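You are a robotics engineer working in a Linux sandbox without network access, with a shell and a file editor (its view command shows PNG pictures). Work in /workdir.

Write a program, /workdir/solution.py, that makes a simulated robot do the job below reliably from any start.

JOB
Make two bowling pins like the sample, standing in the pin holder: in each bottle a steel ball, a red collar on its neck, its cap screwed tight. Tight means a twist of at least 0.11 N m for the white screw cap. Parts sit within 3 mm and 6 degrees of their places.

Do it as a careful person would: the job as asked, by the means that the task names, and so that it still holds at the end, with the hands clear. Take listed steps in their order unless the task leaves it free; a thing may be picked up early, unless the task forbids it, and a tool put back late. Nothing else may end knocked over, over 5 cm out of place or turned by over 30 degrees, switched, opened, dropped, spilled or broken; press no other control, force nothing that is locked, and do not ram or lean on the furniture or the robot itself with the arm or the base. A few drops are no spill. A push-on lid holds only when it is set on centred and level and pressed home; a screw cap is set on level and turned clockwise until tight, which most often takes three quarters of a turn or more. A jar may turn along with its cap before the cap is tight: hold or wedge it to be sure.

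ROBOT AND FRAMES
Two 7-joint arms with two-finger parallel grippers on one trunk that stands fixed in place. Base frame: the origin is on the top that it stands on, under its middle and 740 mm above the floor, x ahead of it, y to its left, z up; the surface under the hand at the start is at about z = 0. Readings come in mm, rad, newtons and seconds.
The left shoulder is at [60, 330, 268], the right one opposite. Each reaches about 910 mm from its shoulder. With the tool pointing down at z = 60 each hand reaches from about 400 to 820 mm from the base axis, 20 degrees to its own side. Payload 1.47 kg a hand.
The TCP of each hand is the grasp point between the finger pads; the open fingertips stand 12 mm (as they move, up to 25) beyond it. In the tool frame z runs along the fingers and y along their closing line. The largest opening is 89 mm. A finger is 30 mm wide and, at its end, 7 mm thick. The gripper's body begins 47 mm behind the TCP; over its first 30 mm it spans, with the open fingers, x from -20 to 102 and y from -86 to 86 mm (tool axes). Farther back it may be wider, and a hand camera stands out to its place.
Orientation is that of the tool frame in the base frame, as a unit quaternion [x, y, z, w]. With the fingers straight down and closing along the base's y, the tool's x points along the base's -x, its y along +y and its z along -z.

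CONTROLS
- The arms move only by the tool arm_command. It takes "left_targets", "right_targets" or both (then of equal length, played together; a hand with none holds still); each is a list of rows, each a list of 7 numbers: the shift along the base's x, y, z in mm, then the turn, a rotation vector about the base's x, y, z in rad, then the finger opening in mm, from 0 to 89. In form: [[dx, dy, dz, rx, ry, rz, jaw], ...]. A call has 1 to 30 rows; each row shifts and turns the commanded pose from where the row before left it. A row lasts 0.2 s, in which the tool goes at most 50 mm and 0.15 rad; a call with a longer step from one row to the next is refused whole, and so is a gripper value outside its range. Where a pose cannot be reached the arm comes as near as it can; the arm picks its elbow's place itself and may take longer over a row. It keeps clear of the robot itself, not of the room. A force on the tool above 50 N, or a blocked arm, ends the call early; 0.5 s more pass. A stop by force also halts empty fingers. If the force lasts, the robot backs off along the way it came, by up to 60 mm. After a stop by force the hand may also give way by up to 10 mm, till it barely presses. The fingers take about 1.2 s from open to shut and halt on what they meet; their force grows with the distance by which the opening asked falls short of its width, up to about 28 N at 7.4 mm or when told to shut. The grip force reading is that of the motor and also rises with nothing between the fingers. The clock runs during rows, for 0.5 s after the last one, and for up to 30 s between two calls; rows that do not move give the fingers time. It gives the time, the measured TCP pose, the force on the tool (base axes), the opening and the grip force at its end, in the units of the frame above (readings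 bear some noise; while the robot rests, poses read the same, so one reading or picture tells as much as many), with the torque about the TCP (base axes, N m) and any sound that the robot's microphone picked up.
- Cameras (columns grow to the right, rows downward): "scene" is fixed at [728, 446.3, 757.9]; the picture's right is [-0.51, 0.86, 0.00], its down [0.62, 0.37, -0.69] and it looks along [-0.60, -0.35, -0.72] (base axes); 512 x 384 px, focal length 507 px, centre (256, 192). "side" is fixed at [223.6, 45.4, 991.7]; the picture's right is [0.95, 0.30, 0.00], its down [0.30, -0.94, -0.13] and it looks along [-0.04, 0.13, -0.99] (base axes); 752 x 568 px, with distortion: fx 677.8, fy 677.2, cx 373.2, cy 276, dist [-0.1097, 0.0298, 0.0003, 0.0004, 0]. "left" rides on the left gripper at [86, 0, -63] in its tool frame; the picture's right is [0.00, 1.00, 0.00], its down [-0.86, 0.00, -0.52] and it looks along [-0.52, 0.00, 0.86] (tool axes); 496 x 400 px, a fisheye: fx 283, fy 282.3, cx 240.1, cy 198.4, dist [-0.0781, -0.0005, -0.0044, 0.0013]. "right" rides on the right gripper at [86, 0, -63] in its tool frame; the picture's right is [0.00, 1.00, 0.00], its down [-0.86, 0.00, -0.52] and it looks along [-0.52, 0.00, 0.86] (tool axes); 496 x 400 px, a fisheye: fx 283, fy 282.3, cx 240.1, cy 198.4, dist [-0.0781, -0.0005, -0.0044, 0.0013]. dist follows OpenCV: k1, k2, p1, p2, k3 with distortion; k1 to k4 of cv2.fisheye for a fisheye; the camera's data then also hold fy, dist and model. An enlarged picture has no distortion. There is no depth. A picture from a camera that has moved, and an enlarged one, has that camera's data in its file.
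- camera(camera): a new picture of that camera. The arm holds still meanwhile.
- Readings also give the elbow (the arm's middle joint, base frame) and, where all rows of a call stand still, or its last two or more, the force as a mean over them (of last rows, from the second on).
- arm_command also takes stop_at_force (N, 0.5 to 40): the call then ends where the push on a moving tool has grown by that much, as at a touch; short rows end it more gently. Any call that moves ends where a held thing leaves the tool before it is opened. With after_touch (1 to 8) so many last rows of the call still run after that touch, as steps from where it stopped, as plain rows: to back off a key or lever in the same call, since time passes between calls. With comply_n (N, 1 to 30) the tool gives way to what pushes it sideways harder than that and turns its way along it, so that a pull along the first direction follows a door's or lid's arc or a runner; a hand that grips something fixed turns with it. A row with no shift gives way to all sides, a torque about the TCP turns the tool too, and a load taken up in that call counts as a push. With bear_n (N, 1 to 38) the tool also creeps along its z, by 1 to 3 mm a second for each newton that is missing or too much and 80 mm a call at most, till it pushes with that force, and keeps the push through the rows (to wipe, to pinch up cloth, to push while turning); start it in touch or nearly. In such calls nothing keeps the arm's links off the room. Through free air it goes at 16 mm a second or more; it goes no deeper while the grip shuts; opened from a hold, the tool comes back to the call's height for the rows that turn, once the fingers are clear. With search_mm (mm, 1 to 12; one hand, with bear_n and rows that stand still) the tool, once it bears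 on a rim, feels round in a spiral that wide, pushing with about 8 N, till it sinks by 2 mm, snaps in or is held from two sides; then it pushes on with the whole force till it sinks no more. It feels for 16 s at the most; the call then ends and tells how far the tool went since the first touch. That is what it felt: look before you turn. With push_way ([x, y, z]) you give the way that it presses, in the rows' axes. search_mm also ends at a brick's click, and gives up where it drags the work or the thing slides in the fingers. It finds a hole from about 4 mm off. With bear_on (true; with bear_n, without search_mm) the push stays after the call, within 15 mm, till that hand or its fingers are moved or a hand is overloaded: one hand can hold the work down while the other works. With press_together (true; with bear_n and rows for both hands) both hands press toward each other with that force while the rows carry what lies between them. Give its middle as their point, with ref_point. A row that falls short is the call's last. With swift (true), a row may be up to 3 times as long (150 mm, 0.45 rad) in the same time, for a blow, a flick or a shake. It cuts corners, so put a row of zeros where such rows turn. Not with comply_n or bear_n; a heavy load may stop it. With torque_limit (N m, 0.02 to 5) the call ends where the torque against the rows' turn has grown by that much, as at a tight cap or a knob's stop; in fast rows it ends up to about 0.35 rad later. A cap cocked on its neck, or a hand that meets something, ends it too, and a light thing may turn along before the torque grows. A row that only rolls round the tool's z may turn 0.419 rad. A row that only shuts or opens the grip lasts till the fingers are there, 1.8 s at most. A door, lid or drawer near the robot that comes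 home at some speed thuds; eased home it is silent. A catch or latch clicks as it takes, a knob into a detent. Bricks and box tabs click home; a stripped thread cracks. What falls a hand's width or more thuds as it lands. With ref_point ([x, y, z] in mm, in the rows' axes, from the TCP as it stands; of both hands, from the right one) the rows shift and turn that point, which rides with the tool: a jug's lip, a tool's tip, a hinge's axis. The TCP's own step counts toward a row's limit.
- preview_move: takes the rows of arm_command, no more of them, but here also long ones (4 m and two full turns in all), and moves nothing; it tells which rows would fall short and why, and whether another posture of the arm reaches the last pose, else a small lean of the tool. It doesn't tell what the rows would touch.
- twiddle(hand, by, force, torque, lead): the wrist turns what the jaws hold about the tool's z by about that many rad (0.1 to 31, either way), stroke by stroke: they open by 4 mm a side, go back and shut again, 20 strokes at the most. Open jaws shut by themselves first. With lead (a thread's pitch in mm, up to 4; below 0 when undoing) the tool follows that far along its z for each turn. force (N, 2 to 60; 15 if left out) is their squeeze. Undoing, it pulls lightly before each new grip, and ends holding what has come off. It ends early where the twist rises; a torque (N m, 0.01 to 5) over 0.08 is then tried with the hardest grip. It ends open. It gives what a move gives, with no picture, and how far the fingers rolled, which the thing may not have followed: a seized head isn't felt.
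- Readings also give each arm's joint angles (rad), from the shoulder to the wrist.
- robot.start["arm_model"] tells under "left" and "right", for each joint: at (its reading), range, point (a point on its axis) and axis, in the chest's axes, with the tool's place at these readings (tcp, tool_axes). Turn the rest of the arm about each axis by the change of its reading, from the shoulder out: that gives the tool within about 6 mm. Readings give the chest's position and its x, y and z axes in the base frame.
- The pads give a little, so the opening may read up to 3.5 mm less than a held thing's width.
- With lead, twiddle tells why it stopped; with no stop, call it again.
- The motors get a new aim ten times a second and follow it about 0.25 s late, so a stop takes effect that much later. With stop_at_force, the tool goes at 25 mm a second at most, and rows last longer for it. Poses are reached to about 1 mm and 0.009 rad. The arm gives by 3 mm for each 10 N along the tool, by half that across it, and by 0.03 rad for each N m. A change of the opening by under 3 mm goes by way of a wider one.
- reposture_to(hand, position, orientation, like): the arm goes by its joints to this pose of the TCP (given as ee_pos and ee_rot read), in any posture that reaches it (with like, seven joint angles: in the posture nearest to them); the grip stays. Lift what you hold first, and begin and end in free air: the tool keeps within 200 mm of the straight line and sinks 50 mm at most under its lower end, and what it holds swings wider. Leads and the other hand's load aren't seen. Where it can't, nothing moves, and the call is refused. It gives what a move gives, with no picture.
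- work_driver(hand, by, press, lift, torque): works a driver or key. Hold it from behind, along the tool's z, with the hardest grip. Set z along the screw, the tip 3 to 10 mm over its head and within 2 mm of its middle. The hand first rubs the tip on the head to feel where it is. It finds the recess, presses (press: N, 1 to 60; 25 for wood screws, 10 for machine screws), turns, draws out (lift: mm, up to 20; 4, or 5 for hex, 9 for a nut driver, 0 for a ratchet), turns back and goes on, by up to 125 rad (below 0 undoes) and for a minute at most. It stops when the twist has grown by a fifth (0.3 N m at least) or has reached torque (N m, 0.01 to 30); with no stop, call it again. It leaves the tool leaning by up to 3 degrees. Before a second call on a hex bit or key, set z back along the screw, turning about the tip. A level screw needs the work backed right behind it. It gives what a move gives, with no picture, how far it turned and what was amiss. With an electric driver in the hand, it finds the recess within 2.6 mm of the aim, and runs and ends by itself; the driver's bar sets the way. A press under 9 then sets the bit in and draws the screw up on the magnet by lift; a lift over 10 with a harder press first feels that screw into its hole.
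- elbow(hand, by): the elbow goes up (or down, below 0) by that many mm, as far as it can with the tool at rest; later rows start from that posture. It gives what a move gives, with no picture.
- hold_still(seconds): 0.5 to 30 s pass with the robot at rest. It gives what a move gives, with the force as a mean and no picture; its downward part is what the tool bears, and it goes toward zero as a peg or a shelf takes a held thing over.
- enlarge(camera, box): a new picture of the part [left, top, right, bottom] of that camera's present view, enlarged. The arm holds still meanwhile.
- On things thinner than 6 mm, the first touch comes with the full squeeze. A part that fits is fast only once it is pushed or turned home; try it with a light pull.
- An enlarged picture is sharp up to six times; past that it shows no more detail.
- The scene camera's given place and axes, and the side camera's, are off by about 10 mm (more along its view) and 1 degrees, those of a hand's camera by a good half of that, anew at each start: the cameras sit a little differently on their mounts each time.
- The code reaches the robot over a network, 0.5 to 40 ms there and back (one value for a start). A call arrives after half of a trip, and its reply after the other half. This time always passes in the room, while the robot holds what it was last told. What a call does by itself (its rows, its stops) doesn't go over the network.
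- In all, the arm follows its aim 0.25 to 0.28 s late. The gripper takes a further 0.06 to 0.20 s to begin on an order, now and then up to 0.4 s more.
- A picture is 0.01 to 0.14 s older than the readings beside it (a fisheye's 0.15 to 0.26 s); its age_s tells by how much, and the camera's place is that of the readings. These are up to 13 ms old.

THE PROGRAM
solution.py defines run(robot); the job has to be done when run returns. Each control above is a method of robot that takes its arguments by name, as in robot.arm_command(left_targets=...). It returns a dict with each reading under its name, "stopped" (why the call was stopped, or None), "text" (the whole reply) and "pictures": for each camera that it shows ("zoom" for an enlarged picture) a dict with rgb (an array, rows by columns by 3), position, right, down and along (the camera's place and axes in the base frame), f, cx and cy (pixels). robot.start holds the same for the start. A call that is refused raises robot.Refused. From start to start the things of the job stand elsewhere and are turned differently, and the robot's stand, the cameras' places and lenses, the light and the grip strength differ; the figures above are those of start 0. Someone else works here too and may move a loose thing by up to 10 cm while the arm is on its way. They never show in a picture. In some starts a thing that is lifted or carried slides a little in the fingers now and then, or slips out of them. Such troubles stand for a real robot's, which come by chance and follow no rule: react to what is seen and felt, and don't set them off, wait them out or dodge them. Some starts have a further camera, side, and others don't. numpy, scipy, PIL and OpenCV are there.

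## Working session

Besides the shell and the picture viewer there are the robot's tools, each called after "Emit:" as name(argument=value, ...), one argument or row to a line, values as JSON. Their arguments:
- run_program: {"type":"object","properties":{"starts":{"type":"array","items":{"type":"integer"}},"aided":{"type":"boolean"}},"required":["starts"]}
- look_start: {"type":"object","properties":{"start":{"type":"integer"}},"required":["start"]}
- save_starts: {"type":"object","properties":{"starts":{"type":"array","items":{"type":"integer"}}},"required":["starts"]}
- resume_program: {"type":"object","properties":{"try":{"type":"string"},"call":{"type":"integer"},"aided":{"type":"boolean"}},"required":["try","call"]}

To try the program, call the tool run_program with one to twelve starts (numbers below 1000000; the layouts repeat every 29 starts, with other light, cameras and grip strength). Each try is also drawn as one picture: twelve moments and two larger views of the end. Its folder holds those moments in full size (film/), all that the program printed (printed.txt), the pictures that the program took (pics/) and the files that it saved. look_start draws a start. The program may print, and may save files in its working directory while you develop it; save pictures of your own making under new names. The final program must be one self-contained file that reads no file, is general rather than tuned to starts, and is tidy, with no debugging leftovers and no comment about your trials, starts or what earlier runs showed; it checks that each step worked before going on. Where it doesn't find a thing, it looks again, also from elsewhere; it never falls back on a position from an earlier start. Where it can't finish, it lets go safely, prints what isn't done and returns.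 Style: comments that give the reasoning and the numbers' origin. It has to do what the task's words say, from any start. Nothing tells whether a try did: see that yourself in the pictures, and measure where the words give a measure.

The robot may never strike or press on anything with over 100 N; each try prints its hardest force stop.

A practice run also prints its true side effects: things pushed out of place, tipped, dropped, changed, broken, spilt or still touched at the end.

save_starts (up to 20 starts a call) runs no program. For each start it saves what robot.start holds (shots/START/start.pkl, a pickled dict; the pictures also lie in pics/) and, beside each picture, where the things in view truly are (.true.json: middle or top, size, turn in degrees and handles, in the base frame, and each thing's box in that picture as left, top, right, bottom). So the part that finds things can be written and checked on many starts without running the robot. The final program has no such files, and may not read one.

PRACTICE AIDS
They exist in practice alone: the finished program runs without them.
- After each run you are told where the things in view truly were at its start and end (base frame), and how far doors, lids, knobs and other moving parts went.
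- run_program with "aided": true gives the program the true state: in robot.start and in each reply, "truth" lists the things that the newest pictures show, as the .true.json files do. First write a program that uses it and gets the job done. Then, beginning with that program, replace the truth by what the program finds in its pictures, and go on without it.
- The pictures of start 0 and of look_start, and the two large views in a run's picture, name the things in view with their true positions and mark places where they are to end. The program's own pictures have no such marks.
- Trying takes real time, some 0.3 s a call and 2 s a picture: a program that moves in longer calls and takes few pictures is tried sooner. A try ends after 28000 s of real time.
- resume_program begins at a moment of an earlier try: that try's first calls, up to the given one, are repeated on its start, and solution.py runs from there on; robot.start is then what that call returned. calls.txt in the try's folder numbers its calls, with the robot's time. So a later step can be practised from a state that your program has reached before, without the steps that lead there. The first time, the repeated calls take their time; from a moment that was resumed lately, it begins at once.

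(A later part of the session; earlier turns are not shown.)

```bash
cd /workdir; cat src/c_camera.py; cat devpatch.py
```

```text
# ---------------------------------------------------------------- pictures

CAMERA_AT = np.array([86.0, 0, -63])  # the hand camera's place in the tool frame


def ramp(value, low, high):
    return np.clip((value - low) / (high - low), 0, 1)


# Colours are divided by that of the table's wood, which takes out a camera's gain and cast.
# Materials are told apart by hue, whatever the light: blue over red is then 1 for wood,
# 1.1 for the board, and 1.3 to 1.6 for white plastic and steel.
SHADES = {
    'light': lambda r, g, b: (r + g + b) / 3,
    'colour': lambda r, g, b: np.dstack([np.sqrt(r + g + b), b - r, r - g]),
    'log light': lambda r, g, b: np.log(r + g + b),
    'whiteness': lambda r, g, b: b - r,
    'steel': lambda r, g, b: np.minimum(b - r, 0.38),
    'redness': lambda r, g, b: np.clip(r - g, 0, 0.4),
    'white': lambda r, g, b: ramp(b / r, 1.17, 1.29) * ramp(g / r, 1.6, 1.4),
    'red': lambda r, g, b: ramp(r / g, 1.4, 1.9),
    'dyed': lambda r, g, b: np.maximum(ramp(abs(np.log(r / g)), 0.35, 0.5), ramp(b / r, 0.72, 0.58))}


class Lens:
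    """What is learnt about a hand camera: its mounting error in the tool's axes (shift and
    rotation vector), and the colour in which it shows the table's wood."""

    def __init__(self):
        self.fix, self.wood = np.zeros(6), np.full(3, 140, np.float32)


class View:
    """A picture with its camera; `robot` holds spheres round the robot as it stood, and
    `mount` the axes of the tool that the camera rides on."""

    def __init__(self, picture, lens, robot, mount):
        self.rgb = np.asarray(picture['rgb'])
        self.lens, self.robot, self.mount, self.nearest, self.shades = lens, robot, mount, None, {}
        self.focal = np.array([picture['f'], picture.get('fy', picture['f'])], float)
        self.centre = np.array([picture['cx'], picture['cy']], float)
        self.fisheye = [float(k) for k in picture['dist']] if picture.get('model') == 'fisheye' else None
        given = np.array([picture['right'], picture['down'], picture['along']], float).T
        self.given = np.array(picture['position'], float), Rotation.from_matrix(given).as_matrix()
        self.correct()

    def correct(self):
        (pos, axes), fix = self.given, self.lens.fix
        self.pos, self.axes = pos + self.mount @ fix[:3], Rotation.from_rotvec(self.mount @ fix[3:]).as_matrix() @ axes

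    def bend(self, angle):
        k, square = self.fisheye, angle * angle
        return 1 + square * (k[0] + square * (k[1] + square * (k[2] + square * k[3])))

    def project(self, points):
        v = (points - self.pos.astype(points.dtype)) @ self.axes.astype(points.dtype)
        if self.fisheye is None:
            scale = 1 / np.maximum(v[..., 2], 1e-3)
        else:
            off_axis = np.hypot(v[..., 0], v[..., 1]) + 1e-9
            angle = np.arctan2(off_axis, v[..., 2])
            scale = angle * self.bend(np.minimum(angle, 1.2)) / off_axis
        return v[..., :2] * scale[..., None] * self.focal + self.centre

    def rays(self, pixels):
        u = (np.asarray(pixels, float) - self.centre) / self.focal
        if self.fisheye is None:
            return unit(np.concatenate([u, np.ones_like(u[..., :1])], -1)) @ self.axes.T
        bent = angle = np.linalg.norm(u, axis=-1, keepdims=True) + 1e-12
        for _ in range(6):
            angle = bent / self.bend(angle)
        return np.concatenate([u / bent * np.sin(angle), np.cos(angle)], -1) @ self.axes.T

    def at_height(self, pixels, z):
        rays = self.rays(pixels)
        return self.pos + rays * (z - self.pos[2]) / np.minimum(rays[..., 2:], -1e-3)

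    def sample(self, image, points):
        """An image's values where the points show, zero outside of it."""
        uv = self.project(points).astype(np.float32)
        flat = uv.reshape(-1, 2)
        flat = np.pad(flat, ((0, 512 - len(flat) % 512), (0, 0))).reshape(-1, 512, 2)
        values = cv2.remap(image, flat, None, cv2.INTER_LINEAR).reshape((-1,) + image.shape[2:])
        return values[:uv.size // 2].reshape(uv.shape[:-1] + image.shape[2:])

    def shade(self, name):
        if name not in self.shades:
            self.shades[name] = SHADES[name](*np.moveaxis((self.rgb + np.float32(4)) / self.lens.wood, 2, 0))
        return self.shades[name]

    def hidden(self, points):
        """Which points lie outside the picture or behind the robot."""
        return self.sample(self.reach(), points) < np.linalg.norm(points - self.pos, axis=-1)

    def reach(self):
        """For each pixel the distance at which it meets the robot; zero where it shows nothing."""
        if self.nearest is not None:
            return self.nearest
        rows, cols = self.rgb.shape[:2]
        pixels = np.stack(np.meshgrid(np.arange(0, cols, 2) + 0.5, np.arange(0, rows, 2) + 0.5), -1)
        rays = self.rays(pixels).astype(np.float32)
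        depth = np.full(rays.shape[:2], 3000, np.float32)
        for sphere in self.robot:
            offset = sphere[:3] - self.pos
            distance, radius = np.linalg.norm(offset), sphere[3] + 1.5
            if distance > radius + 25:  # the nearer ones are this camera's own housing
                covered = rays @ (offset / distance).astype(np.float32) > np.sqrt(1 - (radius / distance) ** 2)
                depth[covered] = np.minimum(depth[covered], distance)
        depth = cv2.resize(depth, (cols, rows), interpolation=cv2.INTER_NEAREST)
        depth[cv2.blur(self.rgb.max(2), (3, 3)) < 10] = 0  # the lens's black corners
        self.nearest = cv2.erode(depth, np.ones((5, 5)), borderType=cv2.BORDER_CONSTANT, borderValue=0)
        return self.nearest


@dataclass
class Outline:
    """Points on a convex edge with their tangents, and a point inside, in the base frame.
    `shade` names the image in which the inside is the brighter (`sign` 1) or darker side;
    in the 'colour' image any change counts."""
    points: np.ndarray
    tangents: np.ndarray
    inside: np.ndarray
    shade: str
    sign: int = 1

    def only(self, keep):
        return Outline(self.points[keep], self.tangents[keep], self.inside, self.shade, self.sign)


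def circle(radius, height, at=(0, 0), count=48):
    angle = np.linspace(0, 2 * np.pi, count, endpoint=False)
    return np.c_[at[0] + radius * np.cos(angle), at[1] + radius * np.sin(angle), np.full(count, float(height))]


def rectangle(half, height):
    return np.array([(sx * half[0], sy * half[1], height) for sx, sy in ((1, 1), (-1, 1), (-1, -1), (1, -1))], float)


def polygon(corners, spacing, shade, sign=1):
    """Evenly spaced points along a closed line."""
    corners = np.vstack([corners, corners[:1]])
    sides = np.diff(corners, axis=0)
    along = np.r_[0, np.cumsum(np.linalg.norm(sides, axis=1))]
    at = np.arange(spacing / 2, along[-1], spacing)
    side = np.searchsorted(along, at) - 1
    tangents = unit(sides[side])
    return Outline(corners[side] + tangents * (at - along[side])[:, None], tangents, corners[:-1].mean(0), shade, sign)


def flatten(view, points, middle):
    """Points as a plain camera aimed at `middle` would show them, in mm at that distance."""
    ahead = unit(middle - view.pos)
    right = unit(np.cross(view.axes[:, 1], ahead))
    seen = (points - view.pos) @ np.c_[right, np.cross(ahead, right), ahead]
    return (np.linalg.norm(middle - view.pos) * seen[:, :2] / np.maximum(seen[:, 2:], 1)).astype(np.float32)


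def silhouette(view, solid, spacing, shade, sign=1):
    """The edge that a convex solid, given by its points, shows against its background."""
    hull = cv2.convexHull(flatten(view, solid, solid.mean(0)), returnPoints=False)
    return polygon(solid[hull[:, 0]], spacing, shade, sign)


def overlap(view, points, solid):
    """How far (mm) each point shows inside a convex solid's silhouette; below zero outside."""
    middle = solid.mean(0)
    hull = cv2.convexHull(flatten(view, solid, middle))[:, 0]
    outward = unit((np.roll(hull, -1, 0) - hull)[:, ::-1] * [1, -1])
    return ((hull - flatten(view, points, middle)[:, None]) * outward).sum(-1).min(1)


def trace(view, outline, reach):
    """Search across an outline for the picture's edge, `reach` mm to either side. For the
    points in sight it gives the points, how the miss grows as they move (px per mm along
    each axis), the miss itself (px) and whether an edge was found."""
    outline = outline.only(~view.hidden(outline.points))
    points = outline.points
    if not len(points):
        return points, points, np.zeros(0), np.zeros(0, bool)
    pixels = view.project(points)
    motion = (view.project(points[:, None] + 0.1 * np.eye(3)) - pixels[:, None]) / 0.1
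    along = unit(np.einsum('ni,nij->nj', outline.tangents, motion))
    normals = along[:, ::-1] * [1, -1]
    normals *= np.sign(((pixels - view.project(outline.inside)) * normals).sum(1))[:, None]
    span = max(2.0, reach * view.focal[0] / np.linalg.norm(points - view.pos, axis=1).mean())
    steps = np.arange(-span - 3, span + 3.1, 0.5)
    image = view.shade(outline.shade)
    profile = sum(cv2.remap(image, (pixels[:, None] + steps[:, None] * normals[:, None]
                                    + side * along[:, None]).astype(np.float32), None, cv2.INTER_LINEAR)
                  for side in (-1, 0, 1)) / 3
    slope = ndimage.gaussian_filter1d(profile, 2.0, axis=1, order=1, mode='nearest')
    slope = np.linalg.norm(slope, axis=2) if slope.ndim == 3 else -outline.sign * slope
    peak = np.zeros(slope.shape, bool)
    peak[:, 1:-1] = (slope[:, 1:-1] > slope[:, 2:]) & (slope[:, 1:-1] >= slope[:, :-2])
    # Of several edges the stronger wins, with a mild preference for the nearer.
    merit = np.where(peak & (slope > 0) & (abs(steps) <= span), np.sqrt(abs(slope)) * (1 - 0.5 * (steps / span) ** 2), 0)
    best, row = np.clip(merit.argmax(1), 1, len(steps) - 2), np.arange(len(pixels))
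    before, top, after = (slope[row, best + k] for k in (-1, 0, 1))
    offset = steps[best] + 0.25 * (before - after) / np.minimum(before - 2 * top + after, -1e-6)
    found = (merit[row, best] > 0) & (top > 0.006)  # above the slope that grain alone gives
    return points, np.einsum('nij,nj->ni', motion, normals), -offset, found


def freedom(shift, turn, axes=np.eye(3)):
    """How far a thing may plausibly be from its assumed pose, along and about the given axes."""
    return block_diag(axes * np.asarray(shift, float), axes * np.asarray(turn, float))


def fit(views, things, freedoms, reaches, lenses=()):
    """Move the things, and the given cameras on their mounts, till the outlines lie on the
    pictures' edges. Gives the share of the outlines that does, and how many points were seen."""
    lenses = list(lenses)
    play = freedom([10] * 3, [0.02] * 3)
    total = np.zeros(6 * (len(things) + len(lenses)))
    for reach in reaches:
        rows, misses, usable, scales = [], [], [], []
        for view in views:
            for k, thing in enumerate(things):
                for outline in thing.outlines(view):
                    for solid in (solid for cover in thing.behind for solid in cover.solids()):
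                        outline = outline.only((overlap(view, outline.points, solid) < -1.5)
                                               | (outline.points[:, 2] > solid[:, 2].max() + 1))
                    points, growth, miss, found = trace(view, outline, reach)
                    row = np.zeros((len(points), len(total) // 6, 6))
                    row[:, k] = np.c_[growth, np.cross(points - thing.pos, growth)] @ freedoms[k]
                    if view.lens in lenses:
                        row[:, len(things) + lenses.index(view.lens)] = -np.c_[
                            growth @ view.mount, np.cross(points - view.pos, growth) @ view.mount] @ play
                    rows.append(row.reshape(len(points), len(total)))
                    misses.append(miss)
                    usable.append(found)
                    scales.append(np.maximum(0.3, 0.2 * reach * np.linalg.norm(growth, axis=1)))
        if not sum(map(len, misses)):
            return 0.0, 0
        rows, misses, usable, scales = map(np.concatenate, (rows, misses, usable, scales))
        step = np.zeros(len(total))
        for widen in (4, 2, 1, 1, 1):  # reweighting, so that wrong edges lose their say
            weights = usable / (1 + ((misses + rows @ step) / (widen * scales)) ** 2)
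            weighted = rows.T * weights
            step = np.linalg.solve(weighted @ rows + np.eye(len(total)), -weighted @ misses - total)
        total += step
        for thing, free, change in zip(things, freedoms, step.reshape(-1, 6)):
            change = free @ change
            thing.pos, thing.axes = thing.pos + change[:3], Rotation.from_rotvec(change[3:]).as_matrix() @ thing.axes
        for lens, change in zip(lenses, step.reshape(-1, 6)[len(things):]):
            lens.fix = lens.fix + play @ change
            for view in views:
                view.correct()
    return float(np.mean(usable & (abs(misses + rows @ step) < np.maximum(1, 2 * scales)))), len(misses)



def best_fit(view, guesses, free):
    """Fit each guess of a thing's pose to an enlarged picture, till one is clearly right. A fit
    far from the first guess counts for less. Gives the best, or None where all are poor."""
    best, expected = (0.42, None), guesses[0].pos
    for thing in guesses:
        share, count = fit([view], [thing], [free], (4, 2.5, 1.5, 0.8, 0.5))
        merit = share * (count > 30) - 0.02 * min(10, np.linalg.norm(thing.pos - expected))
        best = max(best, (merit, thing), key=lambda pair: pair[0])
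        if best[0] > 0.74:
            break
    return best[1]


# ================= development logging
import pickle as _pk, copy as _cp, traceback as _tb, os as _os
np.set_printoptions(precision=1, suppress=True, linewidth=200)
_LOG = open('log.txt', 'w'); _T0 = time.time(); _S = dict(rig=None, n=0, truth=None, calls=0, views={})
def _log(*a):
    print('%4.0f %4.0f #%d' % (time.time() - _T0, _S['rig'].last['t'] if _S['rig'] else 0, _S['calls']), *a, file=_LOG, flush=True)
class _Stop(Exception): pass
_MAX = 650; _Q = []
_run = run
def run(robot):
    try: _run(robot)
    except _Stop: print('stopped by hand')
    _log('END')
_call = Rig.call
def _dcall(self, name, **k):
    _S['rig'] = self; _S['calls'] += 1
    if _os.path.exists('/workdir/STOP') or _os.path.exists('STOP') or _S['calls'] > _MAX: raise _Stop()
    try:
        r = _call(self, name, **k)
    except self.robot.Refused as e:
        _log('   REFUSED', name, str(e)[:200], np.round(k.get('like', 0), 2), 'from', self.joints(k.get('hand', 'left'))); raise
    except Setback:
        _log('   LOST', self.last['stopped'], self.last['text'][-300:]); raise
    if r.get('truth'): _S['truth'] = r['truth']
    if 'left_ee_pos' in r:
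        _Q.append(dict(n=_S['calls'], name=name, args=k, truth=r.get('truth'), **{a: b for a, b in r.items() if a not in ('pictures', 'truth')})); _pk.dump(_Q, open('readings.pkl', 'wb'))
    if name == 'preview_move' and 'short' in r['text']: _log('   PREVIEW', r['text'][:140])
    if name in ('camera', 'enlarge', 'preview_move'): return r
    h = k.get('hand') or ('left' if 'left_targets' in k else 'right')
    extra = [l[:160] for l in r['text'].split('\n') if l and not l.startswith(('left_', 'right_', 'chest', 't:', 'stops so', 'hardest')) and 'joints allow' not in l]
    rows = k.get(h + '_targets', [])
    _log('     ', name[:3], h[0], len(rows), {a: b for a, b in k.items() if a in ('bear_n', 'stop_at_force', 'torque_limit')} or '', r[h + '_ee_pos'], 'F', r.get(h + '_mean force', r[h + '_force']),
         'Tz', r['left_ft_torque'][2], r['right_ft_torque'][2], 'w', r[h + '_gripper_width'], 'q7', r[h + '_joint angles'][6], r['stopped'] or '', extra or '')
    return r
Rig.call = _dcall
_view = Rig.view
def _dview(self, hand, picture):
    v = _view(self, hand, picture); _S['n'] += 1; v.n = _S['n']; v.truth = _S['truth']; v.hand = hand; v.tool = self.pose(hand)
    _os.makedirs('views', exist_ok=True)
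    _pk.dump(dict(pic=picture, hand=hand, robot=v.robot, tool=v.tool, truth=v.truth, fix=v.lens.fix, wood=v.lens.wood, width=self.width(hand)), open('views/%03d.pkl' % v.n, 'wb'))
    return v
Rig.view = _dview
_fit = fit; _FITS = []
def _d(t, top=True): return dict(kind=t.kind, pos=t.pos.copy(), axes=t.axes.copy(), behind=[_d(b, False) for b in t.behind if not b.behind or b.kind == 'holder'] if t.kind != 'holder' or top else [])
def fit(views, things, freedoms, reaches, lenses=()):
    before = [_d(t) for t in things]
    r = _fit(views, things, freedoms, reaches, lenses)
    if len(views) == 1:
        t, v = things[0], views[0]
        T = [x for x in (v.truth or []) if x['name'].split()[-1] == t.kind]
        T = min(T, key=lambda x: np.linalg.norm(t.pos - x['centre'])) if T else None
        import sys as _sys
        who = '<'.join([n for n in (_sys._getframe(1).f_code.co_name, _sys._getframe(2).f_code.co_name, _sys._getframe(3).f_code.co_name) if n != 'best_fit'][:2])
        _log('   fit', who, 'v%d' % v.n, t.kind, '%.2f/%d' % r, t.pos, 'moved', t.pos - before[0]['pos'], 'tilt %.1f' % np.degrees(np.arccos(min(1, t.axes[2, 2]))), ('true', T['centre'], T['tilt']) if T else '')
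        _FITS.append(dict(n=v.n, who=who, before=before[0], after=_d(t), free=freedoms[0], result=r)); _pk.dump(_FITS, open('fits.pkl', 'wb'))
    return r
def _wrap(cls, name):
    f = getattr(cls, name)
    def g(self, *a, **k):
        _log(name, *[x if isinstance(x, (str, int, float)) else (x.kind, x.pos.round().tolist()) if isinstance(x, Thing) else 'pin%d:%d' % (x.side, x.done) if isinstance(x, Pin)
                     else 'lean %.0f open %.0f cost %.1f' % (np.degrees(x.lean), x.opening, x.cost) if isinstance(x, Grip) else (x.hand, len(x.carry), x.yaws) if isinstance(x, Screwing) else '' for x in a])
        try: r = f(self, *a, **k)
        except Setback as e:
            _log('SETBACK in', name, e); raise
        if name == 'survey':
            _log(' found', [(p.kind[:3], p.pos.round().tolist(), round(np.degrees(p.tilt))) for p in self.table.loose], [p.done for p in self.table.pins], self.table.holder.pos)
        return r
    setattr(cls, name, g)
for _n in ('survey', 'take', 'set_aside', 'fit_in', 'hook', 'is_home', 'tighten', 'hold', 'screw', 'clear_away', 'advance'): _wrap(Job, _n)

ATTEMPTS = 6
_adv = Job.advance
def _dadv(self, pin):
    if _os.path.exists('/workdir/EMPTY') and pin.done == 1 and pin.side < 0 and not pin.setbacks: self.holds_ball(pin)
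    return _adv(self, pin)
Job.advance = _dadv
```

```bash
cd /workdir; cat src/b_arm.py; cat lg.sh
```

```text
# ---------------------------------------------------------------- kinematics

# Link vectors and joint ranges as robot.start["arm_model"] gives them, reduced to the
# pose with all joints at zero. The left arm is the mirror image of the right one.
SHOULDER = {'left': np.array([60.0, 330, 268]), 'right': np.array([60.0, -330, 268])}
JOINT_SIGN = {'left': np.array([-1.0, 1, -1, 1, -1, 1, -1]), 'right': np.ones(7)}
UPPER_ARM = np.array([52.5, 0, 293])
FOREARM = np.array([-77.5, 0, 342.5])
WRIST_TO_TCP = np.array([-76, 0, 246.8])
HALF_TURN = np.diag([-1.0, -1, 1])
JOINT_LOW = np.array([-3.054, -2.024, -3.054, -0.052, -3.054, -1.658, -3.054])
JOINT_HIGH = np.array([3.054, 2.059, 3.054, 3.159, 3.054, 3.106, 3.054])


def link_frames(hand, q):
    """Axes and origins of the seven links for one posture or many; the last is the tool."""
    t = np.asarray(q) * JOINT_SIGN[hand]
    axes = [rot_z(t[..., 0])]
    for j in range(1, 7):
        axes.append(axes[-1] @ (rot_y if j % 2 else rot_z)(t[..., j]))
    axes[6] = axes[6] @ HALF_TURN
    shoulder = SHOULDER[hand] + 0 * t[..., :3]
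    elbow = shoulder + axes[2] @ UPPER_ARM
    wrist = elbow + axes[3] @ FOREARM
    return axes, [shoulder] * 3 + [elbow, wrist, wrist, wrist + axes[5] @ WRIST_TO_TCP]


def tool_pose(hand, q):
    axes, origins = link_frames(hand, q)
    return origins[6], axes[6]


def postures(hand, pos, axes, samples=240):
    """All postures that reach a tool pose: joint 7 is sampled, the rest follow in closed form.
    They keep clear of the joints' ends and of the straight elbow, so that rows can go on."""
    t7 = np.tile(np.linspace(JOINT_LOW[6], JOINT_HIGH[6], samples), 2)
    branch = np.repeat([1, -1], samples)
    r6 = axes @ HALF_TURN @ rot_z(-t7)
    wrist = pos - SHOULDER[hand] - r6 @ WRIST_TO_TCP
    a, b = np.linalg.norm(UPPER_ARM), np.linalg.norm(FOREARM)
    cos4 = ((wrist ** 2).sum(1) - a * a - b * b) / (2 * a * b)
    t4 = (np.arctan2(UPPER_ARM[0], UPPER_ARM[2]) - np.arctan2(FOREARM[0], FOREARM[2])
          + np.arccos(np.clip(cos4, -1, 1)))
    in4 = rot_y(-t4) @ UPPER_ARM + FOREARM
    in6 = np.einsum('nji,nj->ni', r6, wrist)
    sin5 = -in6[:, 1] / (in4[:, 0] + 1e-9)
    valid = (cos4 > -1) & (cos4 < 0.94) & (abs(sin5) < 1)
    sin5 = np.clip(sin5, -1, 1)
    t5 = np.arctan2(sin5, branch * np.sqrt(1 - sin5 ** 2))
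    t6 = np.arctan2(in4[:, 0] * np.cos(t5), in4[:, 2]) - np.arctan2(in6[:, 0], in6[:, 2])
    r3 = r6 @ rot_y(-t6) @ rot_z(-t5) @ rot_y(-t4)
    found = []
    for s in (1, -1):
        q = JOINT_SIGN[hand] * np.stack([
            np.arctan2(s * r3[:, 1, 2], s * r3[:, 0, 2]), s * np.arccos(np.clip(r3[:, 2, 2], -1, 1)),
            np.arctan2(s * r3[:, 2, 1], -s * r3[:, 2, 0]), t4, t5,
            (t6 + np.pi) % (2 * np.pi) - np.pi, t7], 1)
        found.append(q[valid & ((q > JOINT_LOW + 0.12) & (q < JOINT_HIGH - 0.12)).all(1)])
    return np.vstack(found)


def nearest_posture(hand, pos, axes, like):
    """The posture that short rows from `like` lead to, or None where they would fall short."""
    q = np.array(like, float)
    for _ in range(25):
        frames, origins = link_frames(hand, q)
        error = np.r_[(pos - origins[6]) / 300, Rotation.from_matrix(axes @ frames[6].T).as_rotvec()]
        if np.linalg.norm(error) < 3e-4:
            return q if (q > JOINT_LOW + 0.05).all() and (q < JOINT_HIGH - 0.05).all() else None
        hinge = np.array([frames[j][:, 1 if j % 2 else 2] for j in range(7)]) * JOINT_SIGN[hand][:, None]
        jacobian = np.c_[np.cross(hinge, origins[6] - np.array(origins)) / 300, hinge].T
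        step = jacobian.T @ np.linalg.solve(jacobian @ jacobian.T + 1e-3 * np.eye(6), error)
        q += step * min(1.0, 0.25 / abs(step).max())
    return None


def plain_posture(hand, bearing, reach, height, roll=0.0):
    """The posture with the whole arm in one upright plane and the fingers straight down."""
    wrist = np.array([reach + WRIST_TO_TCP[0], height + WRIST_TO_TCP[2] - SHOULDER[hand][2]])
    a, b, c = np.linalg.norm(UPPER_ARM), np.linalg.norm(FOREARM), np.linalg.norm(wrist)
    upper, fore = np.arctan2(UPPER_ARM[0], UPPER_ARM[2]), np.arctan2(FOREARM[0], FOREARM[2])
    t2 = np.arctan2(*wrist) - np.arccos((a * a + c * c - b * b) / (2 * a * c)) - upper
    t4 = upper - fore + np.arccos((c * c - a * a - b * b) / (2 * a * b))
    return np.array([bearing * JOINT_SIGN[hand][0], t2, 0, t4, 0, np.pi - t2 - t4, roll])


# ---------------------------------------------------------------- shapes and clearance

def chain(*knots):
    """Spheres (x, y, z, radius) strung closely along a polyline."""
    knots = np.array(knots, float)
    spheres = [knots[:1]]
    for a, b in zip(knots, knots[1:]):
        count = int(np.ceil(np.linalg.norm((b - a)[:3]) / min(a[3], b[3])))
        spheres.append(np.linspace(a, b, count + 1)[1:])
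    return np.vstack(spheres)


# The left arm's links, each in its own frame, traced from pictures of the robot.
LINKS = [
    np.vstack([chain((0, 0, -268, 64), (0, 0, -215, 50), (0, 0, -110, 50), (0, 20, 0, 48), (0, -70, 0, 48))]),
    chain((0, -70, 40, 47), (0, -70, 110, 46), (0, 0, 110, 46)),
    chain((0, 0, 160, 44), (0, 0, 260, 42), (52, 70, 293, 46)),
    chain((0, 70, 0, 44), (-77, 70, 70, 42), (-77, -10, 75, 42), (-77, 0, 170, 42)),
    chain((0, 0, -150, 42), (0, 60, -100, 35), (0, 85, -50, 32), (0, 80, 0, 36)),
    chain((0, 60, 0, 38), (0, -15, 0, 40), (-76, 0, 0, 42), (-76, 0, 60, 40))]
LINK_OF = np.concatenate([np.full(len(link), j) for j, link in enumerate(LINKS)])
# The camera post between the arms and its plate, which the robot does not avoid by itself.
POST = np.vstack([chain((-5, 0, 0, 16), (-145, 0, 800, 16)), [(-8, 0, 65, 36)]]
                 + [chain((-110, y, 78, 15), (56, y, 105, 13)) for y in (-15, 15)])
# The robot halts any hand that comes into this zone round its left column (mapped with preview_move).
KEEP_OUT = np.array([(67, 333, z, 77.0) for z in range(62, 240, 25)])
# Gripper body, rear box, flange, camera and its boom, in the tool frame.
GRIPPER_BODY = np.array(
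    [(4, y, -70, 25) for y in (-30, -10, 10, 30)] + [(0, y, z, 36) for y in (-18, 18) for z in (-105, -135)]
    + [(-42, 0, -98, 22), (0, 0, -175, 50), (90, 0, -80, 22), (72, 0, -98, 15), (52, 0, -113, 15)], float)
FINGER_HALF_WIDTH = 15.0


def fingertip(opening):
    """How far the tips stand beyond the TCP: they swing on 55 mm links, 12 open and 25 at most."""
    return float(np.sqrt(55 ** 2 - (opening / 2 - 9) ** 2) - 30)


def gripper_spheres(opening):
    tip, half = fingertip(opening), opening / 2
    knuckle = np.interp(opening, [0, 16, 37, 55, 89], [55, 61, 69, 76, 87]) - 9
    knuckle_z = np.interp(opening, [0, 16, 37, 55, 89], [-41, -43, -48, -55, -70])
    finger = np.array(
        [(x, half + 3.5, tip - d, 3.5) for x in (-11.5, -4, 4, 11.5) for d in (3.5, 9.5)]
        + [(x, half + 6.5, tip - d, 6.5) for x in (-9, 0, 9) for d in (18, 27, 36)]
        + [(0, half + 9, tip - 46, 11), (0, half + 17, tip - 60, 11), (0, knuckle, knuckle_z, 10),
           (0, (knuckle + 40) / 2, (knuckle_z - 95) / 2, 13)])
    return np.vstack([finger, finger * [1, -1, 1, 1], GRIPPER_BODY])


def arm_spheres(hand, q):
    """Centres (postures x spheres x 3) and radii of the links' spheres."""
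    axes, origins = link_frames(hand, np.atleast_2d(q))
    mirror = [1, 1 if hand == 'left' else -1, 1]
    centres = [(link[:, :3] * mirror) @ axes[j].transpose(0, 2, 1) + origins[j][:, None]
               for j, link in enumerate(LINKS)]
    return np.concatenate(centres, 1), np.concatenate([link[:, 3] for link in LINKS])


def block(centre, top, radius=0.0, half=(0.0, 0.0), yaw=0.0):
    """An upright obstacle: a rectangle grown by a radius, from the table up to its top."""
    return [centre[0], centre[1], np.cos(yaw), np.sin(yaw), half[0], half[1], radius, top]


FAR = 100.0  # obstacles farther than this from all the spheres' centres matter to no plan


def block_distance(points, b):
    """Distance from each point (n x 3) to the nearest block."""
    b = b[near_box(points, np.c_[b[:, :2], np.minimum(b[:, 7], points[:, 2].min())],
                   np.hypot(b[:, 4], b[:, 5]) + b[:, 6])].astype(np.float32)
    x, y, z = points.T[..., None]
    dx, dy = x - b[:, 0], y - b[:, 1]
    u, v = abs(dx * b[:, 2] + dy * b[:, 3]) - b[:, 4], abs(dy * b[:, 2] - dx * b[:, 3]) - b[:, 5]
    side = np.hypot(np.maximum(u, 0), np.maximum(v, 0)) + np.minimum(np.maximum(u, v), 0) - b[:, 6]
    above = z - b[:, 7]
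    distance = np.hypot(np.maximum(side, 0), np.maximum(above, 0)) + np.minimum(np.maximum(side, above), 0)
    return distance.min(1, initial=np.inf)


def sphere_distance(points, spheres):
    spheres = spheres[near_box(points, spheres[:, :3], spheres[:, 3])]
    return (cdist(spheres[:, :3], points) - spheres[:, 3:]).min(0, initial=np.inf)


def near_box(points, centres, radii):
    return np.linalg.norm(centres - np.clip(centres, points.min(0), points.max(0)), axis=1) < radii + FAR


class Space:
    """What one arm has to keep clear of: the things on the table, the walls, the post,
    the other arm and its own base. `tool` holds the spheres of its gripper and load."""

    def __init__(self, hand, tool, blocks, spheres, walls):
        self.hand, self.tool, self.walls = hand, tool, walls
        table_top, post_foot = block((0, 0), 0, half=(3000, 3000)), block((0, 0), 55, 50)
        self.blocks = np.array([table_top, post_foot] + list(blocks))
        self.spheres = np.vstack([POST, spheres])

    def distance(self, points, wider=0.0):
        (back, left), flat = self.walls, points.reshape(-1, 3).astype(np.float32)
        return np.minimum.reduce([block_distance(flat, self.blocks + wider * np.eye(8)[6]),
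                                  sphere_distance(flat, self.spheres) - wider,
                                  flat[:, 0] - back, left - flat[:, 1]]).reshape(points.shape[:-1])

    def tool_gaps(self, pos, axes, wider=0.0):
        """The least room round the tool at one pose or many, were all things `wider`."""
        centres = self.tool[:, :3] @ np.swapaxes(axes, -1, -2) + np.asarray(pos)[..., None, :]
        barred = sphere_distance(centres.reshape(-1, 3), KEEP_OUT).reshape(centres.shape[:-1]) < 1.4 * wider + self.tool[:, 3] / 4
        return np.where(barred, -1.0, self.distance(centres, wider) - self.tool[:, 3]).min(-1)

    def gaps(self, q):
        """For each posture: the least room round the links, round the tool, and within the arm."""
        q = np.atleast_2d(q)
        centres, radii = arm_spheres(self.hand, q)
        moving = LINK_OF > 0
        links = (self.distance(centres[:, moving]) - radii[moving]).min(1)
        pos, axes = tool_pose(self.hand, q)
        tool = self.tool[:, :3] @ axes.transpose(0, 2, 1) + pos[:, None]

        def between(a, ra, b, rb):
            square = (a * a).sum(2)[:, :, None] + (b * b).sum(2)[:, None] - 2 * a @ b.transpose(0, 2, 1)
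            return (np.sqrt(abs(square)) - ra[:, None] - rb).min((1, 2))
        base, wrist, upper = LINK_OF <= 2, LINK_OF >= 4, LINK_OF <= 3
        own = np.minimum(between(centres[:, wrist], radii[wrist], centres[:, base], radii[base]),
                         between(tool, self.tool[:, 3], centres[:, upper], radii[upper]))
        return np.stack([links, self.tool_gaps(pos, axes), own], 1)


# Room kept by links, tool and within the arm while it travels by its joints. It covers the
# traced shapes' errors and that the joints do not move quite in step.
TRAVEL_ROOM = np.array([22.0, 18.0, 30.0])
ROW_ROOM = np.array([10.0, 0.0, 20.0])  # the same for short, straight moves
JOINT_LEVER = np.array([550, 550, 350, 500, 300, 280, 110])  # mm swept per rad, at most


def leg_is_free(space, a, b, room):
    steps = int(np.linalg.norm((b - a) * JOINT_LEVER) / 18) + 2
    q = np.linspace(a, b, steps)
    return all((space.gaps(part) >= room).all() for part in (q[2::4], np.delete(q, np.s_[2::4], 0)) if len(part))


def plan_route(space, start, goal, refused):
    """Postures to pass on the way to the goal: the shortest way through a set of tidy postures,
    with each leg checked only once the search comes to use it. `refused` lists legs to avoid."""
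    hand = space.hand
    nodes = [start, goal]
    for end in (start, goal):
        pos, axes = tool_pose(hand, end)
        outward = unit((pos - SHOULDER[hand]) * [1, 1, 0])
        for shift in (70 * UP, 170 * UP, 90 * outward, 110 * (UP + outward), 120 * UP - 90 * outward):
            nodes.append(nearest_posture(hand, pos + shift, axes, end))
    for bearing in np.radians(np.arange(-60, 91, 25)) * (1 if hand == 'left' else -1) + (0 if hand == 'left' else 0.4):
        for reach, height in ((300, 230), (430, 230), (330, 380), (520, 300)):
            nodes += [plain_posture(hand, bearing, reach, height, roll) for roll in {start[6], goal[6]}]
    nodes = np.array([q for q in nodes if q is not None])
    gaps = space.gaps(nodes)
    usable = (gaps >= TRAVEL_ROOM).all(1)
    usable[:2] = True
    nodes, gaps = nodes[usable], gaps[usable]
    # A leg that begins or ends in a tight spot only must not get tighter.
    room = np.minimum(TRAVEL_ROOM, gaps - 1.5)
    length = cdist(nodes * JOINT_LEVER, nodes * JOINT_LEVER) + 250
    for leg in refused:
        length[np.ix_(*(abs(nodes - end)[:, :6].max(1) < 0.3 for end in leg))] += 5000
    queue, came_from = [(0.0, 0.0, 0, 0)], {}
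    for _ in range(400):
        while queue and queue[0][2] in came_from:
            heapq.heappop(queue)
        if not queue:
            break
        _, cost, node, parent = heapq.heappop(queue)
        if node and not leg_is_free(space, nodes[parent], nodes[node], np.minimum(room[parent], room[node])):
            continue
        came_from[node] = parent
        if node == 1:
            route = []
            while node:
                route.insert(0, nodes[node])
                node = came_from[node]
            return route
        for nxt in range(len(nodes)):
            if nxt not in came_from:
                so_far = cost + length[node, nxt]
                heapq.heappush(queue, (so_far + (nxt != 1) * length[nxt, 1], so_far, nxt, node))
    return None


def awkwardness(q):
    """Cost of a posture: twisted upper arm or forearm, a reversed shoulder or wrist, joints near their ends."""
    near_end = np.maximum(0, 0.5 - np.minimum(q - JOINT_LOW, JOINT_HIGH - q)).sum(-1)
    reversed_by = np.maximum(0, abs(q[..., 0]) - 1.9) + 2 * np.maximum(0, abs(q[..., 4]) - 1.7)
    return 0.8 * abs(q[..., 2]) + 0.6 * abs(q[..., 4]) + 2 * reversed_by + 2 * near_end


def best_posture(space, poses, like=None):
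    """The best posture at the first of `poses`, where the arm arrives by its joints and from
    where rows reach the others. Gives its cost and the postures at all the poses, or None."""
    hand = space.hand
    q = postures(hand, *poses[0]) if space.tool_gaps(*poses[0]) >= TRAVEL_ROOM[1] else []
    if not len(q):
        return None
    cost = awkwardness(q) + (0 if like is None else 0.12 * abs(q - like).sum(1))
    order = np.argsort(cost)
    order = np.r_[order[:12:3], order[12::max(1, len(order) // 24)]]
    q, cost = q[order], cost[order]
    gaps = space.gaps(q)
    cost = cost + np.maximum(0, 50 - gaps[:, 0]) / 25 + np.maximum(0, 35 - gaps[:, 2]) / 25
    fits = (gaps >= TRAVEL_ROOM).all(1)
    for i in np.argsort(np.where(fits, cost, np.inf))[:min(4, fits.sum())]:
        found = [q[i]]
        for pose in poses[1:]:
            found.append(nearest_posture(hand, *pose, found[-1]))
            if found[-1] is None or (space.gaps(found[-1]) < ROW_ROOM).any():
                break
        else:
            return float(cost[i]), found
    return None


#!/bin/bash
# lg.sh run [from] [to]: the log without the moves
grep -v '^ *[0-9]* *[0-9]* #[0-9]*       \(arm\|rep\)' runs/$1/log.txt | awk '{k=$3 $4 $5 $6 $7; if ($4=="fit" && k==p) {s=$0; next} if (s) print s " (last)"; s=""; p=k; print}' | sed -n "${2:-1},${3:-999}p" | sed "s/('true', /(/; s/  */ /g" | cut -c1-${W:-170}
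```

```bash
cd /workdir; grep -n "fit_in" runs/041_start128/log.txt | head; awk '/advance pin.*:1/{f=1} f' runs/041_start128/log.txt | sed "s/('true', /(/; s/  */ /g" | cut -c1-190 | sed -n 1,75p
```

```text
30: 153   74 #36 fit_in right pin-1:0
32: 159   76 #38    fit aim<fit_in v12 bottle 0.51/382 [218.5 270.8 111.1] moved [-1.1  2.7 -0.8] tilt 3.4 ('true', [220.0, 267.0, 114.0], 0)
33: 159   76 #38    fit aim<fit_in v12 bottle 0.52/390 [222.1 264.9 113.5] moved [0.  1.  1.6] tilt 4.0 ('true', [220.0, 267.0, 114.0], 0)
34: 159   76 #38    fit aim<fit_in v12 bottle 0.40/401 [220.1 268.1 107.4] moved [-0.8  2.1 -0.2] tilt 2.1 ('true', [220.0, 267.0, 114.0], 0)
35: 159   76 #38    fit aim<fit_in v12 bottle 0.62/390 [220.2 268.2 109.7] moved [ 1.9 -2.1  2.1] tilt 1.0 ('true', [220.0, 267.0, 114.0], 0)
36: 159   76 #38    fit aim<fit_in v12 bottle 0.51/380 [218.3 271.3 111.3] moved [ 1.2 -1.2 -0.6] tilt 4.1 ('true', [220.0, 267.0, 114.0], 0)
37: 159   76 #38    fit aim<fit_in v12 bottle 0.83/336 [220.2 268.3 114.3] moved [ 1.8 -2.1 -2. ] tilt 1.2 ('true', [220.0, 267.0, 114.0], 0)
61: 199  103 #58 fit_in right pin1:0
64: 208  108 #61    fit aim<fit_in v15 bottle 0.84/340 [220.3 354.6 112.4] moved [ 0.3  0.7 -0.3] tilt 3.5 ('true', [221.0, 352.0, 112.0], 0)
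88: 262  140 #81 fit_in left pin-1:1
 234 120 #70 advance pin-1:1
 238 120 #70 take left lean -45 open 36 cost 1.8 ('ball', [224.0, 476.0, 14.0])
 243 127 #71 rep r 0 [416.2, -384.2, 330.4] F [0.3, -0.3, 0.7] Tz 0.02 0.01 w 53.7 q7 2.138 
 245 128 #72 arm l 1 [423.3, 636.8, 286.0] F [0.11, -0.1, -0.02] Tz 0.0 -0.03 w 36.2 q7 -2.548 
 247 131 #73 rep l 0 [224.2, 542.9, 95.9] F [0.3, -0.3, 0.2] Tz 0.0 -0.01 w 36.2 q7 -2.88 
 251 131 #74 fit measure<take v17 ball 0.62/29 [223.7 475.8 14. ] moved [-0.2 -0.6 0. ] tilt 0.0 ([225.0, 475.0, 14.0], 0)
 253 131 #75 fit take<g v18 ball 1.00/69 [223.6 476.3 14. ] moved [-0.1 0.5 0. ] tilt 0.0 ([225.0, 475.0, 14.0], 0)
 255 133 #77 arm l 3 [223.1, 519.6, 69.7] F [-0.7, -0.5, -0.3] Tz 0.0 0.02 w 36.2 q7 -2.887 
 257 136 #78 arm l 12 {'stop_at_force': 6.0} [223.6, 483.7, 37.2] F [0.0, 0.0, -0.1] Tz -0.02 -0.03 w 36.2 q7 -2.906 
 259 137 #79 arm l 1 [223.6, 483.7, 37.2] F [-0.1, 0.03, 0.1] Tz 0.03 0.01 w 15.9 q7 -2.906 
 261 138 #80 arm l 4 {'stop_at_force': 15} [223.3, 483.7, 49.0] F [-0.6, -0.4, -0.2] Tz 0.03 0.04 w 15.9 q7 -2.899 
 262 140 #81 arm l 4 [222.7, 542.9, 94.3] F [0.3, -0.2, -0.2] Tz 0.0 0.0 w 15.9 q7 -2.882 
 262 140 #81 fit_in left pin-1:1
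 265 142 #82 rep l 0 [223.4, 274.1, 186.8] F [1.0, -1.0, 0.4] Tz -0.02 -0.02 w 15.9 q7 -2.583 
 268 142 #83 fit aim<fit_in v19 ball 0.74/43 [217.1 268.3 175.6] moved [-2.6 0.7 11.9] tilt 0.3 ([220.0, 267.0, 164.0], 10)
 268 142 #83 fit aim<fit_in v19 ball 0.48/46 [219.5 263. 168. ] moved [ 1.6 -1.5 0.8] tilt 0.3 ([220.0, 267.0, 164.0], 10)
 268 142 #83 fit aim<fit_in v19 ball 0.51/45 [219.5 262.7 170.3] moved [ 2.2 -0.6 8. ] tilt 0.3 ([220.0, 267.0, 164.0], 10)
 268 142 #83 fit aim<fit_in v19 ball 0.74/43 [217.1 268.3 175.4] moved [-1.9 1.8 16.6] tilt 0.3 ([220.0, 267.0, 164.0], 10)
 268 142 #83 fit aim<fit_in v19 ball 0.74/43 [217.1 268.3 175.5] moved [-4.3 -2.4 15.4] tilt 0.3 ([220.0, 267.0, 164.0], 10)
 268 142 #83 fit aim<fit_in v19 ball 0.41/44 [224.7 269.6 162.9] moved [ 2.7 -2.1 -2.1] tilt 0.3 ([220.0, 267.0, 164.0], 10)
 268 142 #83 fit aim<fit_in v19 ball 0.74/43 [217.1 268.2 175.7] moved [-3.2 -0.5 7.3] tilt 0.3 ([220.0, 267.0, 164.0], 10)
 268 142 #83 fit aim<fit_in v19 ball 0.47/49 [215.4 262.1 156.6] moved [ -0.7 0.6 -14.2] tilt 0.3 ([220.0, 267.0, 164.0], 10)
 268 142 #83 fit aim<fit_in v19 ball 0.30/53 [215.5 260.9 147.2] moved [ 0.8 1.9 -18. ] tilt 0.3 ([220.0, 267.0, 164.0], 10)
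 268 142 #83 fit aim<fit_in v19 ball 0.47/49 [215.6 262. 152.9] moved [ 0.4 2.1 -6.3] tilt 0.3 ([220.0, 267.0, 164.0], 10)
 268 142 #83 fit aim<fit_in v19 ball 0.47/49 [217.6 262.1 152.6] moved [ 0.2 -1.5 -2.1] tilt 0.3 ([220.0, 267.0, 164.0], 10)
 268 142 #83 fit aim<fit_in v19 ball 0.74/43 [217.1 268.3 175.3] moved [-3.3 -0.6 21.5] tilt 0.3 ([220.0, 267.0, 164.0], 10)
 268 142 #83 fit aim<fit_in v19 ball 0.23/57 [224.9 274.6 147.5] moved [ 1.7 1. -9.1] tilt 0.3 ([220.0, 267.0, 164.0], 10)
 268 142 #83 fit aim<fit_in v19 ball 0.52/50 [224.2 278.4 163.5] moved [-0.5 2.3 1.4] tilt 0.3 ([220.0, 267.0, 164.0], 10)
 268 142 #83 fit aim<fit_in v19 ball 0.50/50 [224. 278.3 164.9] moved [-0.2 3. -3.3] tilt 0.3 ([220.0, 267.0, 164.0], 10)
 268 142 #83 fit aim<fit_in v19 ball 0.21/47 [223.5 269.8 176.6] moved [ 1.5 -1.7 4.1] tilt 0.3 ([220.0, 267.0, 164.0], 10)
 268 142 #83 fit aim<fit_in v19 ball 0.74/43 [217.1 268.2 175.9] moved [-1.8 2. 2.3] tilt 0.3 ([220.0, 267.0, 164.0], 10)
 268 142 #83 fit locate<aim v19 bottle 0.94/34 [218.5 270.1 67.3] moved [-1.8 2. -0.7] tilt 0.0 ([220.0, 268.0, 68.0], 0)
 271 144 #84 arm l 4 [225.7, 275.7, 152.5] F [0.2, -0.7, -0.7] Tz 0.02 0.01 w 15.9 q7 -2.628 
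 273 145 #85 arm l 2 [226.6, 276.1, 151.8] F [-0.3, -0.2, 6.3] Tz 0.03 0.01 w 15.9 q7 -2.632 
 274 146 #86 arm l 2 [226.2, 276.9, 151.1] F [0.7, -1.7, 11.2] Tz -0.02 0.02 w 15.9 q7 -2.634 
 276 147 #87 arm l 2 [226.3, 276.5, 150.8] F [0.1, -0.7, 16.8] Tz 0.0 -0.01 w 15.9 q7 -2.634 
 278 148 #88 arm l 2 [226.2, 275.7, 150.7] F [1.1, -0.3, 20.5] Tz 0.02 0.0 w 15.9 q7 -2.635 
 279 149 #89 arm l 2 [225.2, 276.4, 150.4] F [1.5, -0.8, 22.7] Tz 0.02 -0.03 w 15.9 q7 -2.639 
 283 151 #90 arm l 8 {'bear_n': 4.0} [222.2, 275.6, 152.0] F [0.55, 0.1, 6.97] Tz -0.03 -0.02 w 15.9 q7 -2.628 
 286 153 #91 arm l 9 {'stop_at_force': 15} [221.3, 274.3, 185.8] F [0.1, 0.1, -0.2] Tz -0.01 0.0 w 15.9 q7 -2.569 
 288 154 #92 arm l 2 [223.0, 273.9, 186.9] F [0.3, 0.1, -0.4] Tz 0.02 0.0 w 15.9 q7 -2.574 
 290 154 #93 fit aim<fit_in v20 ball 0.69/42 [216.1 268.2 175.7] moved [-0.6 0.1 0.1] tilt 0.2 ([219.0, 267.0, 164.0], 10)
 290 154 #93 fit aim<fit_in v20 ball 0.32/66 [213.2 265.2 201.1] moved [-1.7 0.2 21.9] tilt 0.2 ([219.0, 267.0, 164.0], 10)
 290 154 #93 fit aim<fit_in v20 ball 0.53/40 [213.8 262.8 168.9] moved [-0.5 -1. -5.5] tilt 0.2 ([219.0, 267.0, 164.0], 10)
 290 154 #93 fit aim<fit_in v20 ball 0.69/42 [216.1 268.2 175.6] moved [0.1 1.3 4.8] tilt 0.2 ([219.0, 267.0, 164.0], 10)
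 290 154 #93 fit aim<fit_in v20 ball 0.69/42 [216.1 268.2 175.6] moved [-2.4 -2.9 3.5] tilt 0.2 ([219.0, 267.0, 164.0], 10)
 290 154 #93 fit aim<fit_in v20 ball 0.28/64 [217.3 272.7 201.1] moved [-1.8 0.4 24.1] tilt 0.2 ([219.0, 267.0, 164.0], 10)
 290 154 #93 fit aim<fit_in v20 ball 0.71/42 [216.1 268.2 175.9] moved [-1.3 -1. -4.6] tilt 0.2 ([219.0, 267.0, 164.0], 10)
 290 154 #93 fit aim<fit_in v20 ball 0.51/41 [213.7 262.8 169.5] moved [ 0.6 0.9 -13.3] tilt 0.2 ([219.0, 267.0, 164.0], 10)
 290 154 #93 fit aim<fit_in v20 ball 0.32/66 [210. 258.3 191.3] moved [-1.8 -1.2 14. ] tilt 0.2 ([219.0, 267.0, 164.0], 10)
 291 154 #93 fit aim<fit_in v20 ball 0.51/45 [214.1 261.9 157.4] moved [ 1.9 1.6 -13.8] tilt 0.2 ([219.0, 267.0, 164.0], 10)
 291 154 #93 fit aim<fit_in v20 ball 0.57/40 [213.9 262.7 166.9] moved [-0.6 -1.3 0.1] tilt 0.2 ([219.0, 267.0, 164.0], 10)
 291 154 #93 fit aim<fit_in v20 ball 0.67/42 [216.2 268.2 175.4] moved [-1.4 -1.2 9.6] tilt 0.2 ([219.0, 267.0, 164.0], 10)
 291 154 #93 fit aim<fit_in v20 ball 0.48/65 [214.6 271.9 219.7] moved [-5.6 -2.2 51.1] tilt 0.2 ([219.0, 267.0, 164.0], 10)
 291 154 #93 fit aim<fit_in v20 ball 0.43/47 [222.1 277.9 172.5] moved [ 0.5 1.3 -1.6] tilt 0.2 ([219.0, 267.0, 164.0], 10)
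 291 154 #93 fit aim<fit_in v20 ball 0.47/47 [221.8 277.8 175.1] moved [ 0.6 2. -5.1] tilt 0.2 ([219.0, 267.0, 164.0], 10)
 291 154 #93 fit aim<fit_in v20 ball 0.51/65 [214.5 271.8 220. ] moved [-4.4 -0.2 35.5] tilt 0.2 ([219.0, 267.0, 164.0], 10)
 291 154 #93 fit aim<fit_in v20 ball 0.69/42 [216.1 268.2 176.1] moved [ 0.2 1.4 -9.5] tilt 0.2 ([219.0, 267.0, 164.0], 10)
 291 154 #93 fit locate<aim v20 bottle 0.81/37 [217.8 270. 67.5] moved [-0.8 -0. -0.5] tilt 0.0 ([219.0, 268.0, 68.0], 0)
 293 156 #94 arm l 4 [224.7, 276.8, 152.3] F [-0.2, -0.6, 3.1] Tz 0.04 0.02 w 15.9 q7 -2.627 
 295 157 #95 arm l 2 [225.7, 276.3, 152.1] F [-0.4, 0.2, 10.6] Tz 0.0 0.0 w 15.9 q7 -2.627 
 296 158 #96 arm l 2 [225.4, 275.8, 151.9] F [-1.8, 0.7, 16.3] Tz 0.0 -0.02 w 15.9 q7 -2.627 
 298 159 #97 arm l 2 [226.1, 276.2, 151.7] F [-3.4, 0.6, 26.6] Tz -0.03 0.0 w 15.9 q7 -2.628 
 299 160 #98 arm l 2 [225.8, 276.3, 151.4] F [-2.1, 0.1, 32.0] Tz -0.04 -0.01 w 15.9 q7 -2.63 
 301 161 #99 arm l 2 [226.2, 276.4, 151.3] F [-3.4, 1.2, 41.8] Tz 0.0 0.01 w 15.9 q7 -2.632 
 304 163 #100 arm l 8 {'bear_n': 4.0} [222.8, 274.0, 152.3] F [0.02, 0.3, 7.69] Tz 0.02 -0.01 w 15.9 q7 -2.62 
 308 166 #101 arm l 9 {'stop_at_force': 15} [221.3, 273.1, 186.0] F [1.3, -0.6, -0.2] Tz 0.01 0.06 w 15.9 q7 -2.56 
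 309 166 #102 arm l 2 [223.7, 274.0, 186.6] F [0.4, -0.1, 1.0] Tz 0.02 0.04 w 15.9 q7 -2.567 
 311 166 #103 fit aim<fit_in v21 ball 0.62/42 [216.6 268. 177.3] moved [-0.2 -0.3 1.6] tilt 0.4 ([219.0, 266.0, 164.0], 10)
 312 166 #103 fit aim<fit_in v21 ball 0.39/66 [214.3 265.1 198.4] moved [-0.8 -0.1 19.2] tilt 0.4 ([219.0, 266.0, 164.0], 10)
 312 166 #103 fit aim<fit_in v21 ball 0.42/40 [214.1 263.9 182. ] moved [-0.3 -0.1 7.7] tilt 0.4 ([219.0, 266.0, 164.0], 10)
 312 166 #103 fit aim<fit_in v21 ball 0.60/42 [216.7 268. 176.9] moved [0.5 0.9 6.1] tilt 0.4 ([219.0, 266.0, 164.0], 10)
 312 166 #103 fit aim<fit_in v21 ball 0.60/42 [216.7 268. 177. ] moved [-1.9 -3.3 4.9] tilt 0.4 ([219.0, 266.0, 164.0], 10)
 312 166 #103 fit aim<fit_in v21 ball 0.26/65 [216.6 271.9 211. ] moved [-2.6 -0.5 34.1] tilt 0.4 ([219.0, 266.0, 164.0], 10)
 312 166 #103 fit aim<fit_in v21 ball 0.60/42 [216.6 267.9 177.5] moved [-0.8 -1.4 -2.9] tilt 0.4 ([219.0, 266.0, 164.0], 10)
```

```bash
cd /workdir; cat vz.py; python3 vz.py 3 041_start128:19,20 041_start122:19,20,21,22
```

```text
from ds import *; import mont
def getview(run,n):
    d=pickle.load(open(f'/workdir/runs/{run}/views/{n:03d}.pkl','rb')); L=Lens(); L.fix,L.wood=d['fix'],d['wood']
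    v=View(d['pic'],L,d['robot'],d['tool'][1]); v.d=d; return v
def thing(d):
    t=(Slab if d['kind'] in SLABS else Part)(d['kind'],d['pos'],d['axes']); t.behind=[thing(b) for b in d['behind']]; return t
def fits(run): return pickle.load(open(f'/workdir/runs/{run}/fits.pkl','rb'))
def draw(v,things,img=None):
    img=np.ascontiguousarray(v.rgb[...,::-1]).copy() if img is None else img
    for t in things:
        for o in t.outlines(v):
            for s in (s for c in t.behind for s in c.solids()): o=o.only((overlap(v,o.points,s)<-1.5)|(o.points[:,2]>s[:,2].max()+1))
            if not len(o.points): continue
            hid=v.hidden(o.points)
            for p,h in zip(v.project(o.points),hid): cv2.circle(img,tuple(int(round(x)) for x in p),1,(255,0,0) if h else (0,255,0),-1)
    return img
if __name__=='__main__':
    ims=[]
    for a in sys.argv[2:]:
        run,ns=a.split(':')
        for n in map(int,ns.split(',')):
            v=getview(run,n); F=[f for f in fits(run) if f['n']==n]
            if len({f['after']['kind'] for f in F})<len(F): F=[max(F,key=lambda f:f['result'][0])]
            ims.append(draw(v,[thing(f['after']) for f in F]))
    print([i.shape for i in ims]); mont.mont(ims,'/workdir/v/m.png',int(sys.argv[1]))
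[(496, 496, 3), (496, 496, 3), (496, 496, 3), (496, 496, 3), (400, 496, 3), (496, 496, 3)]
```

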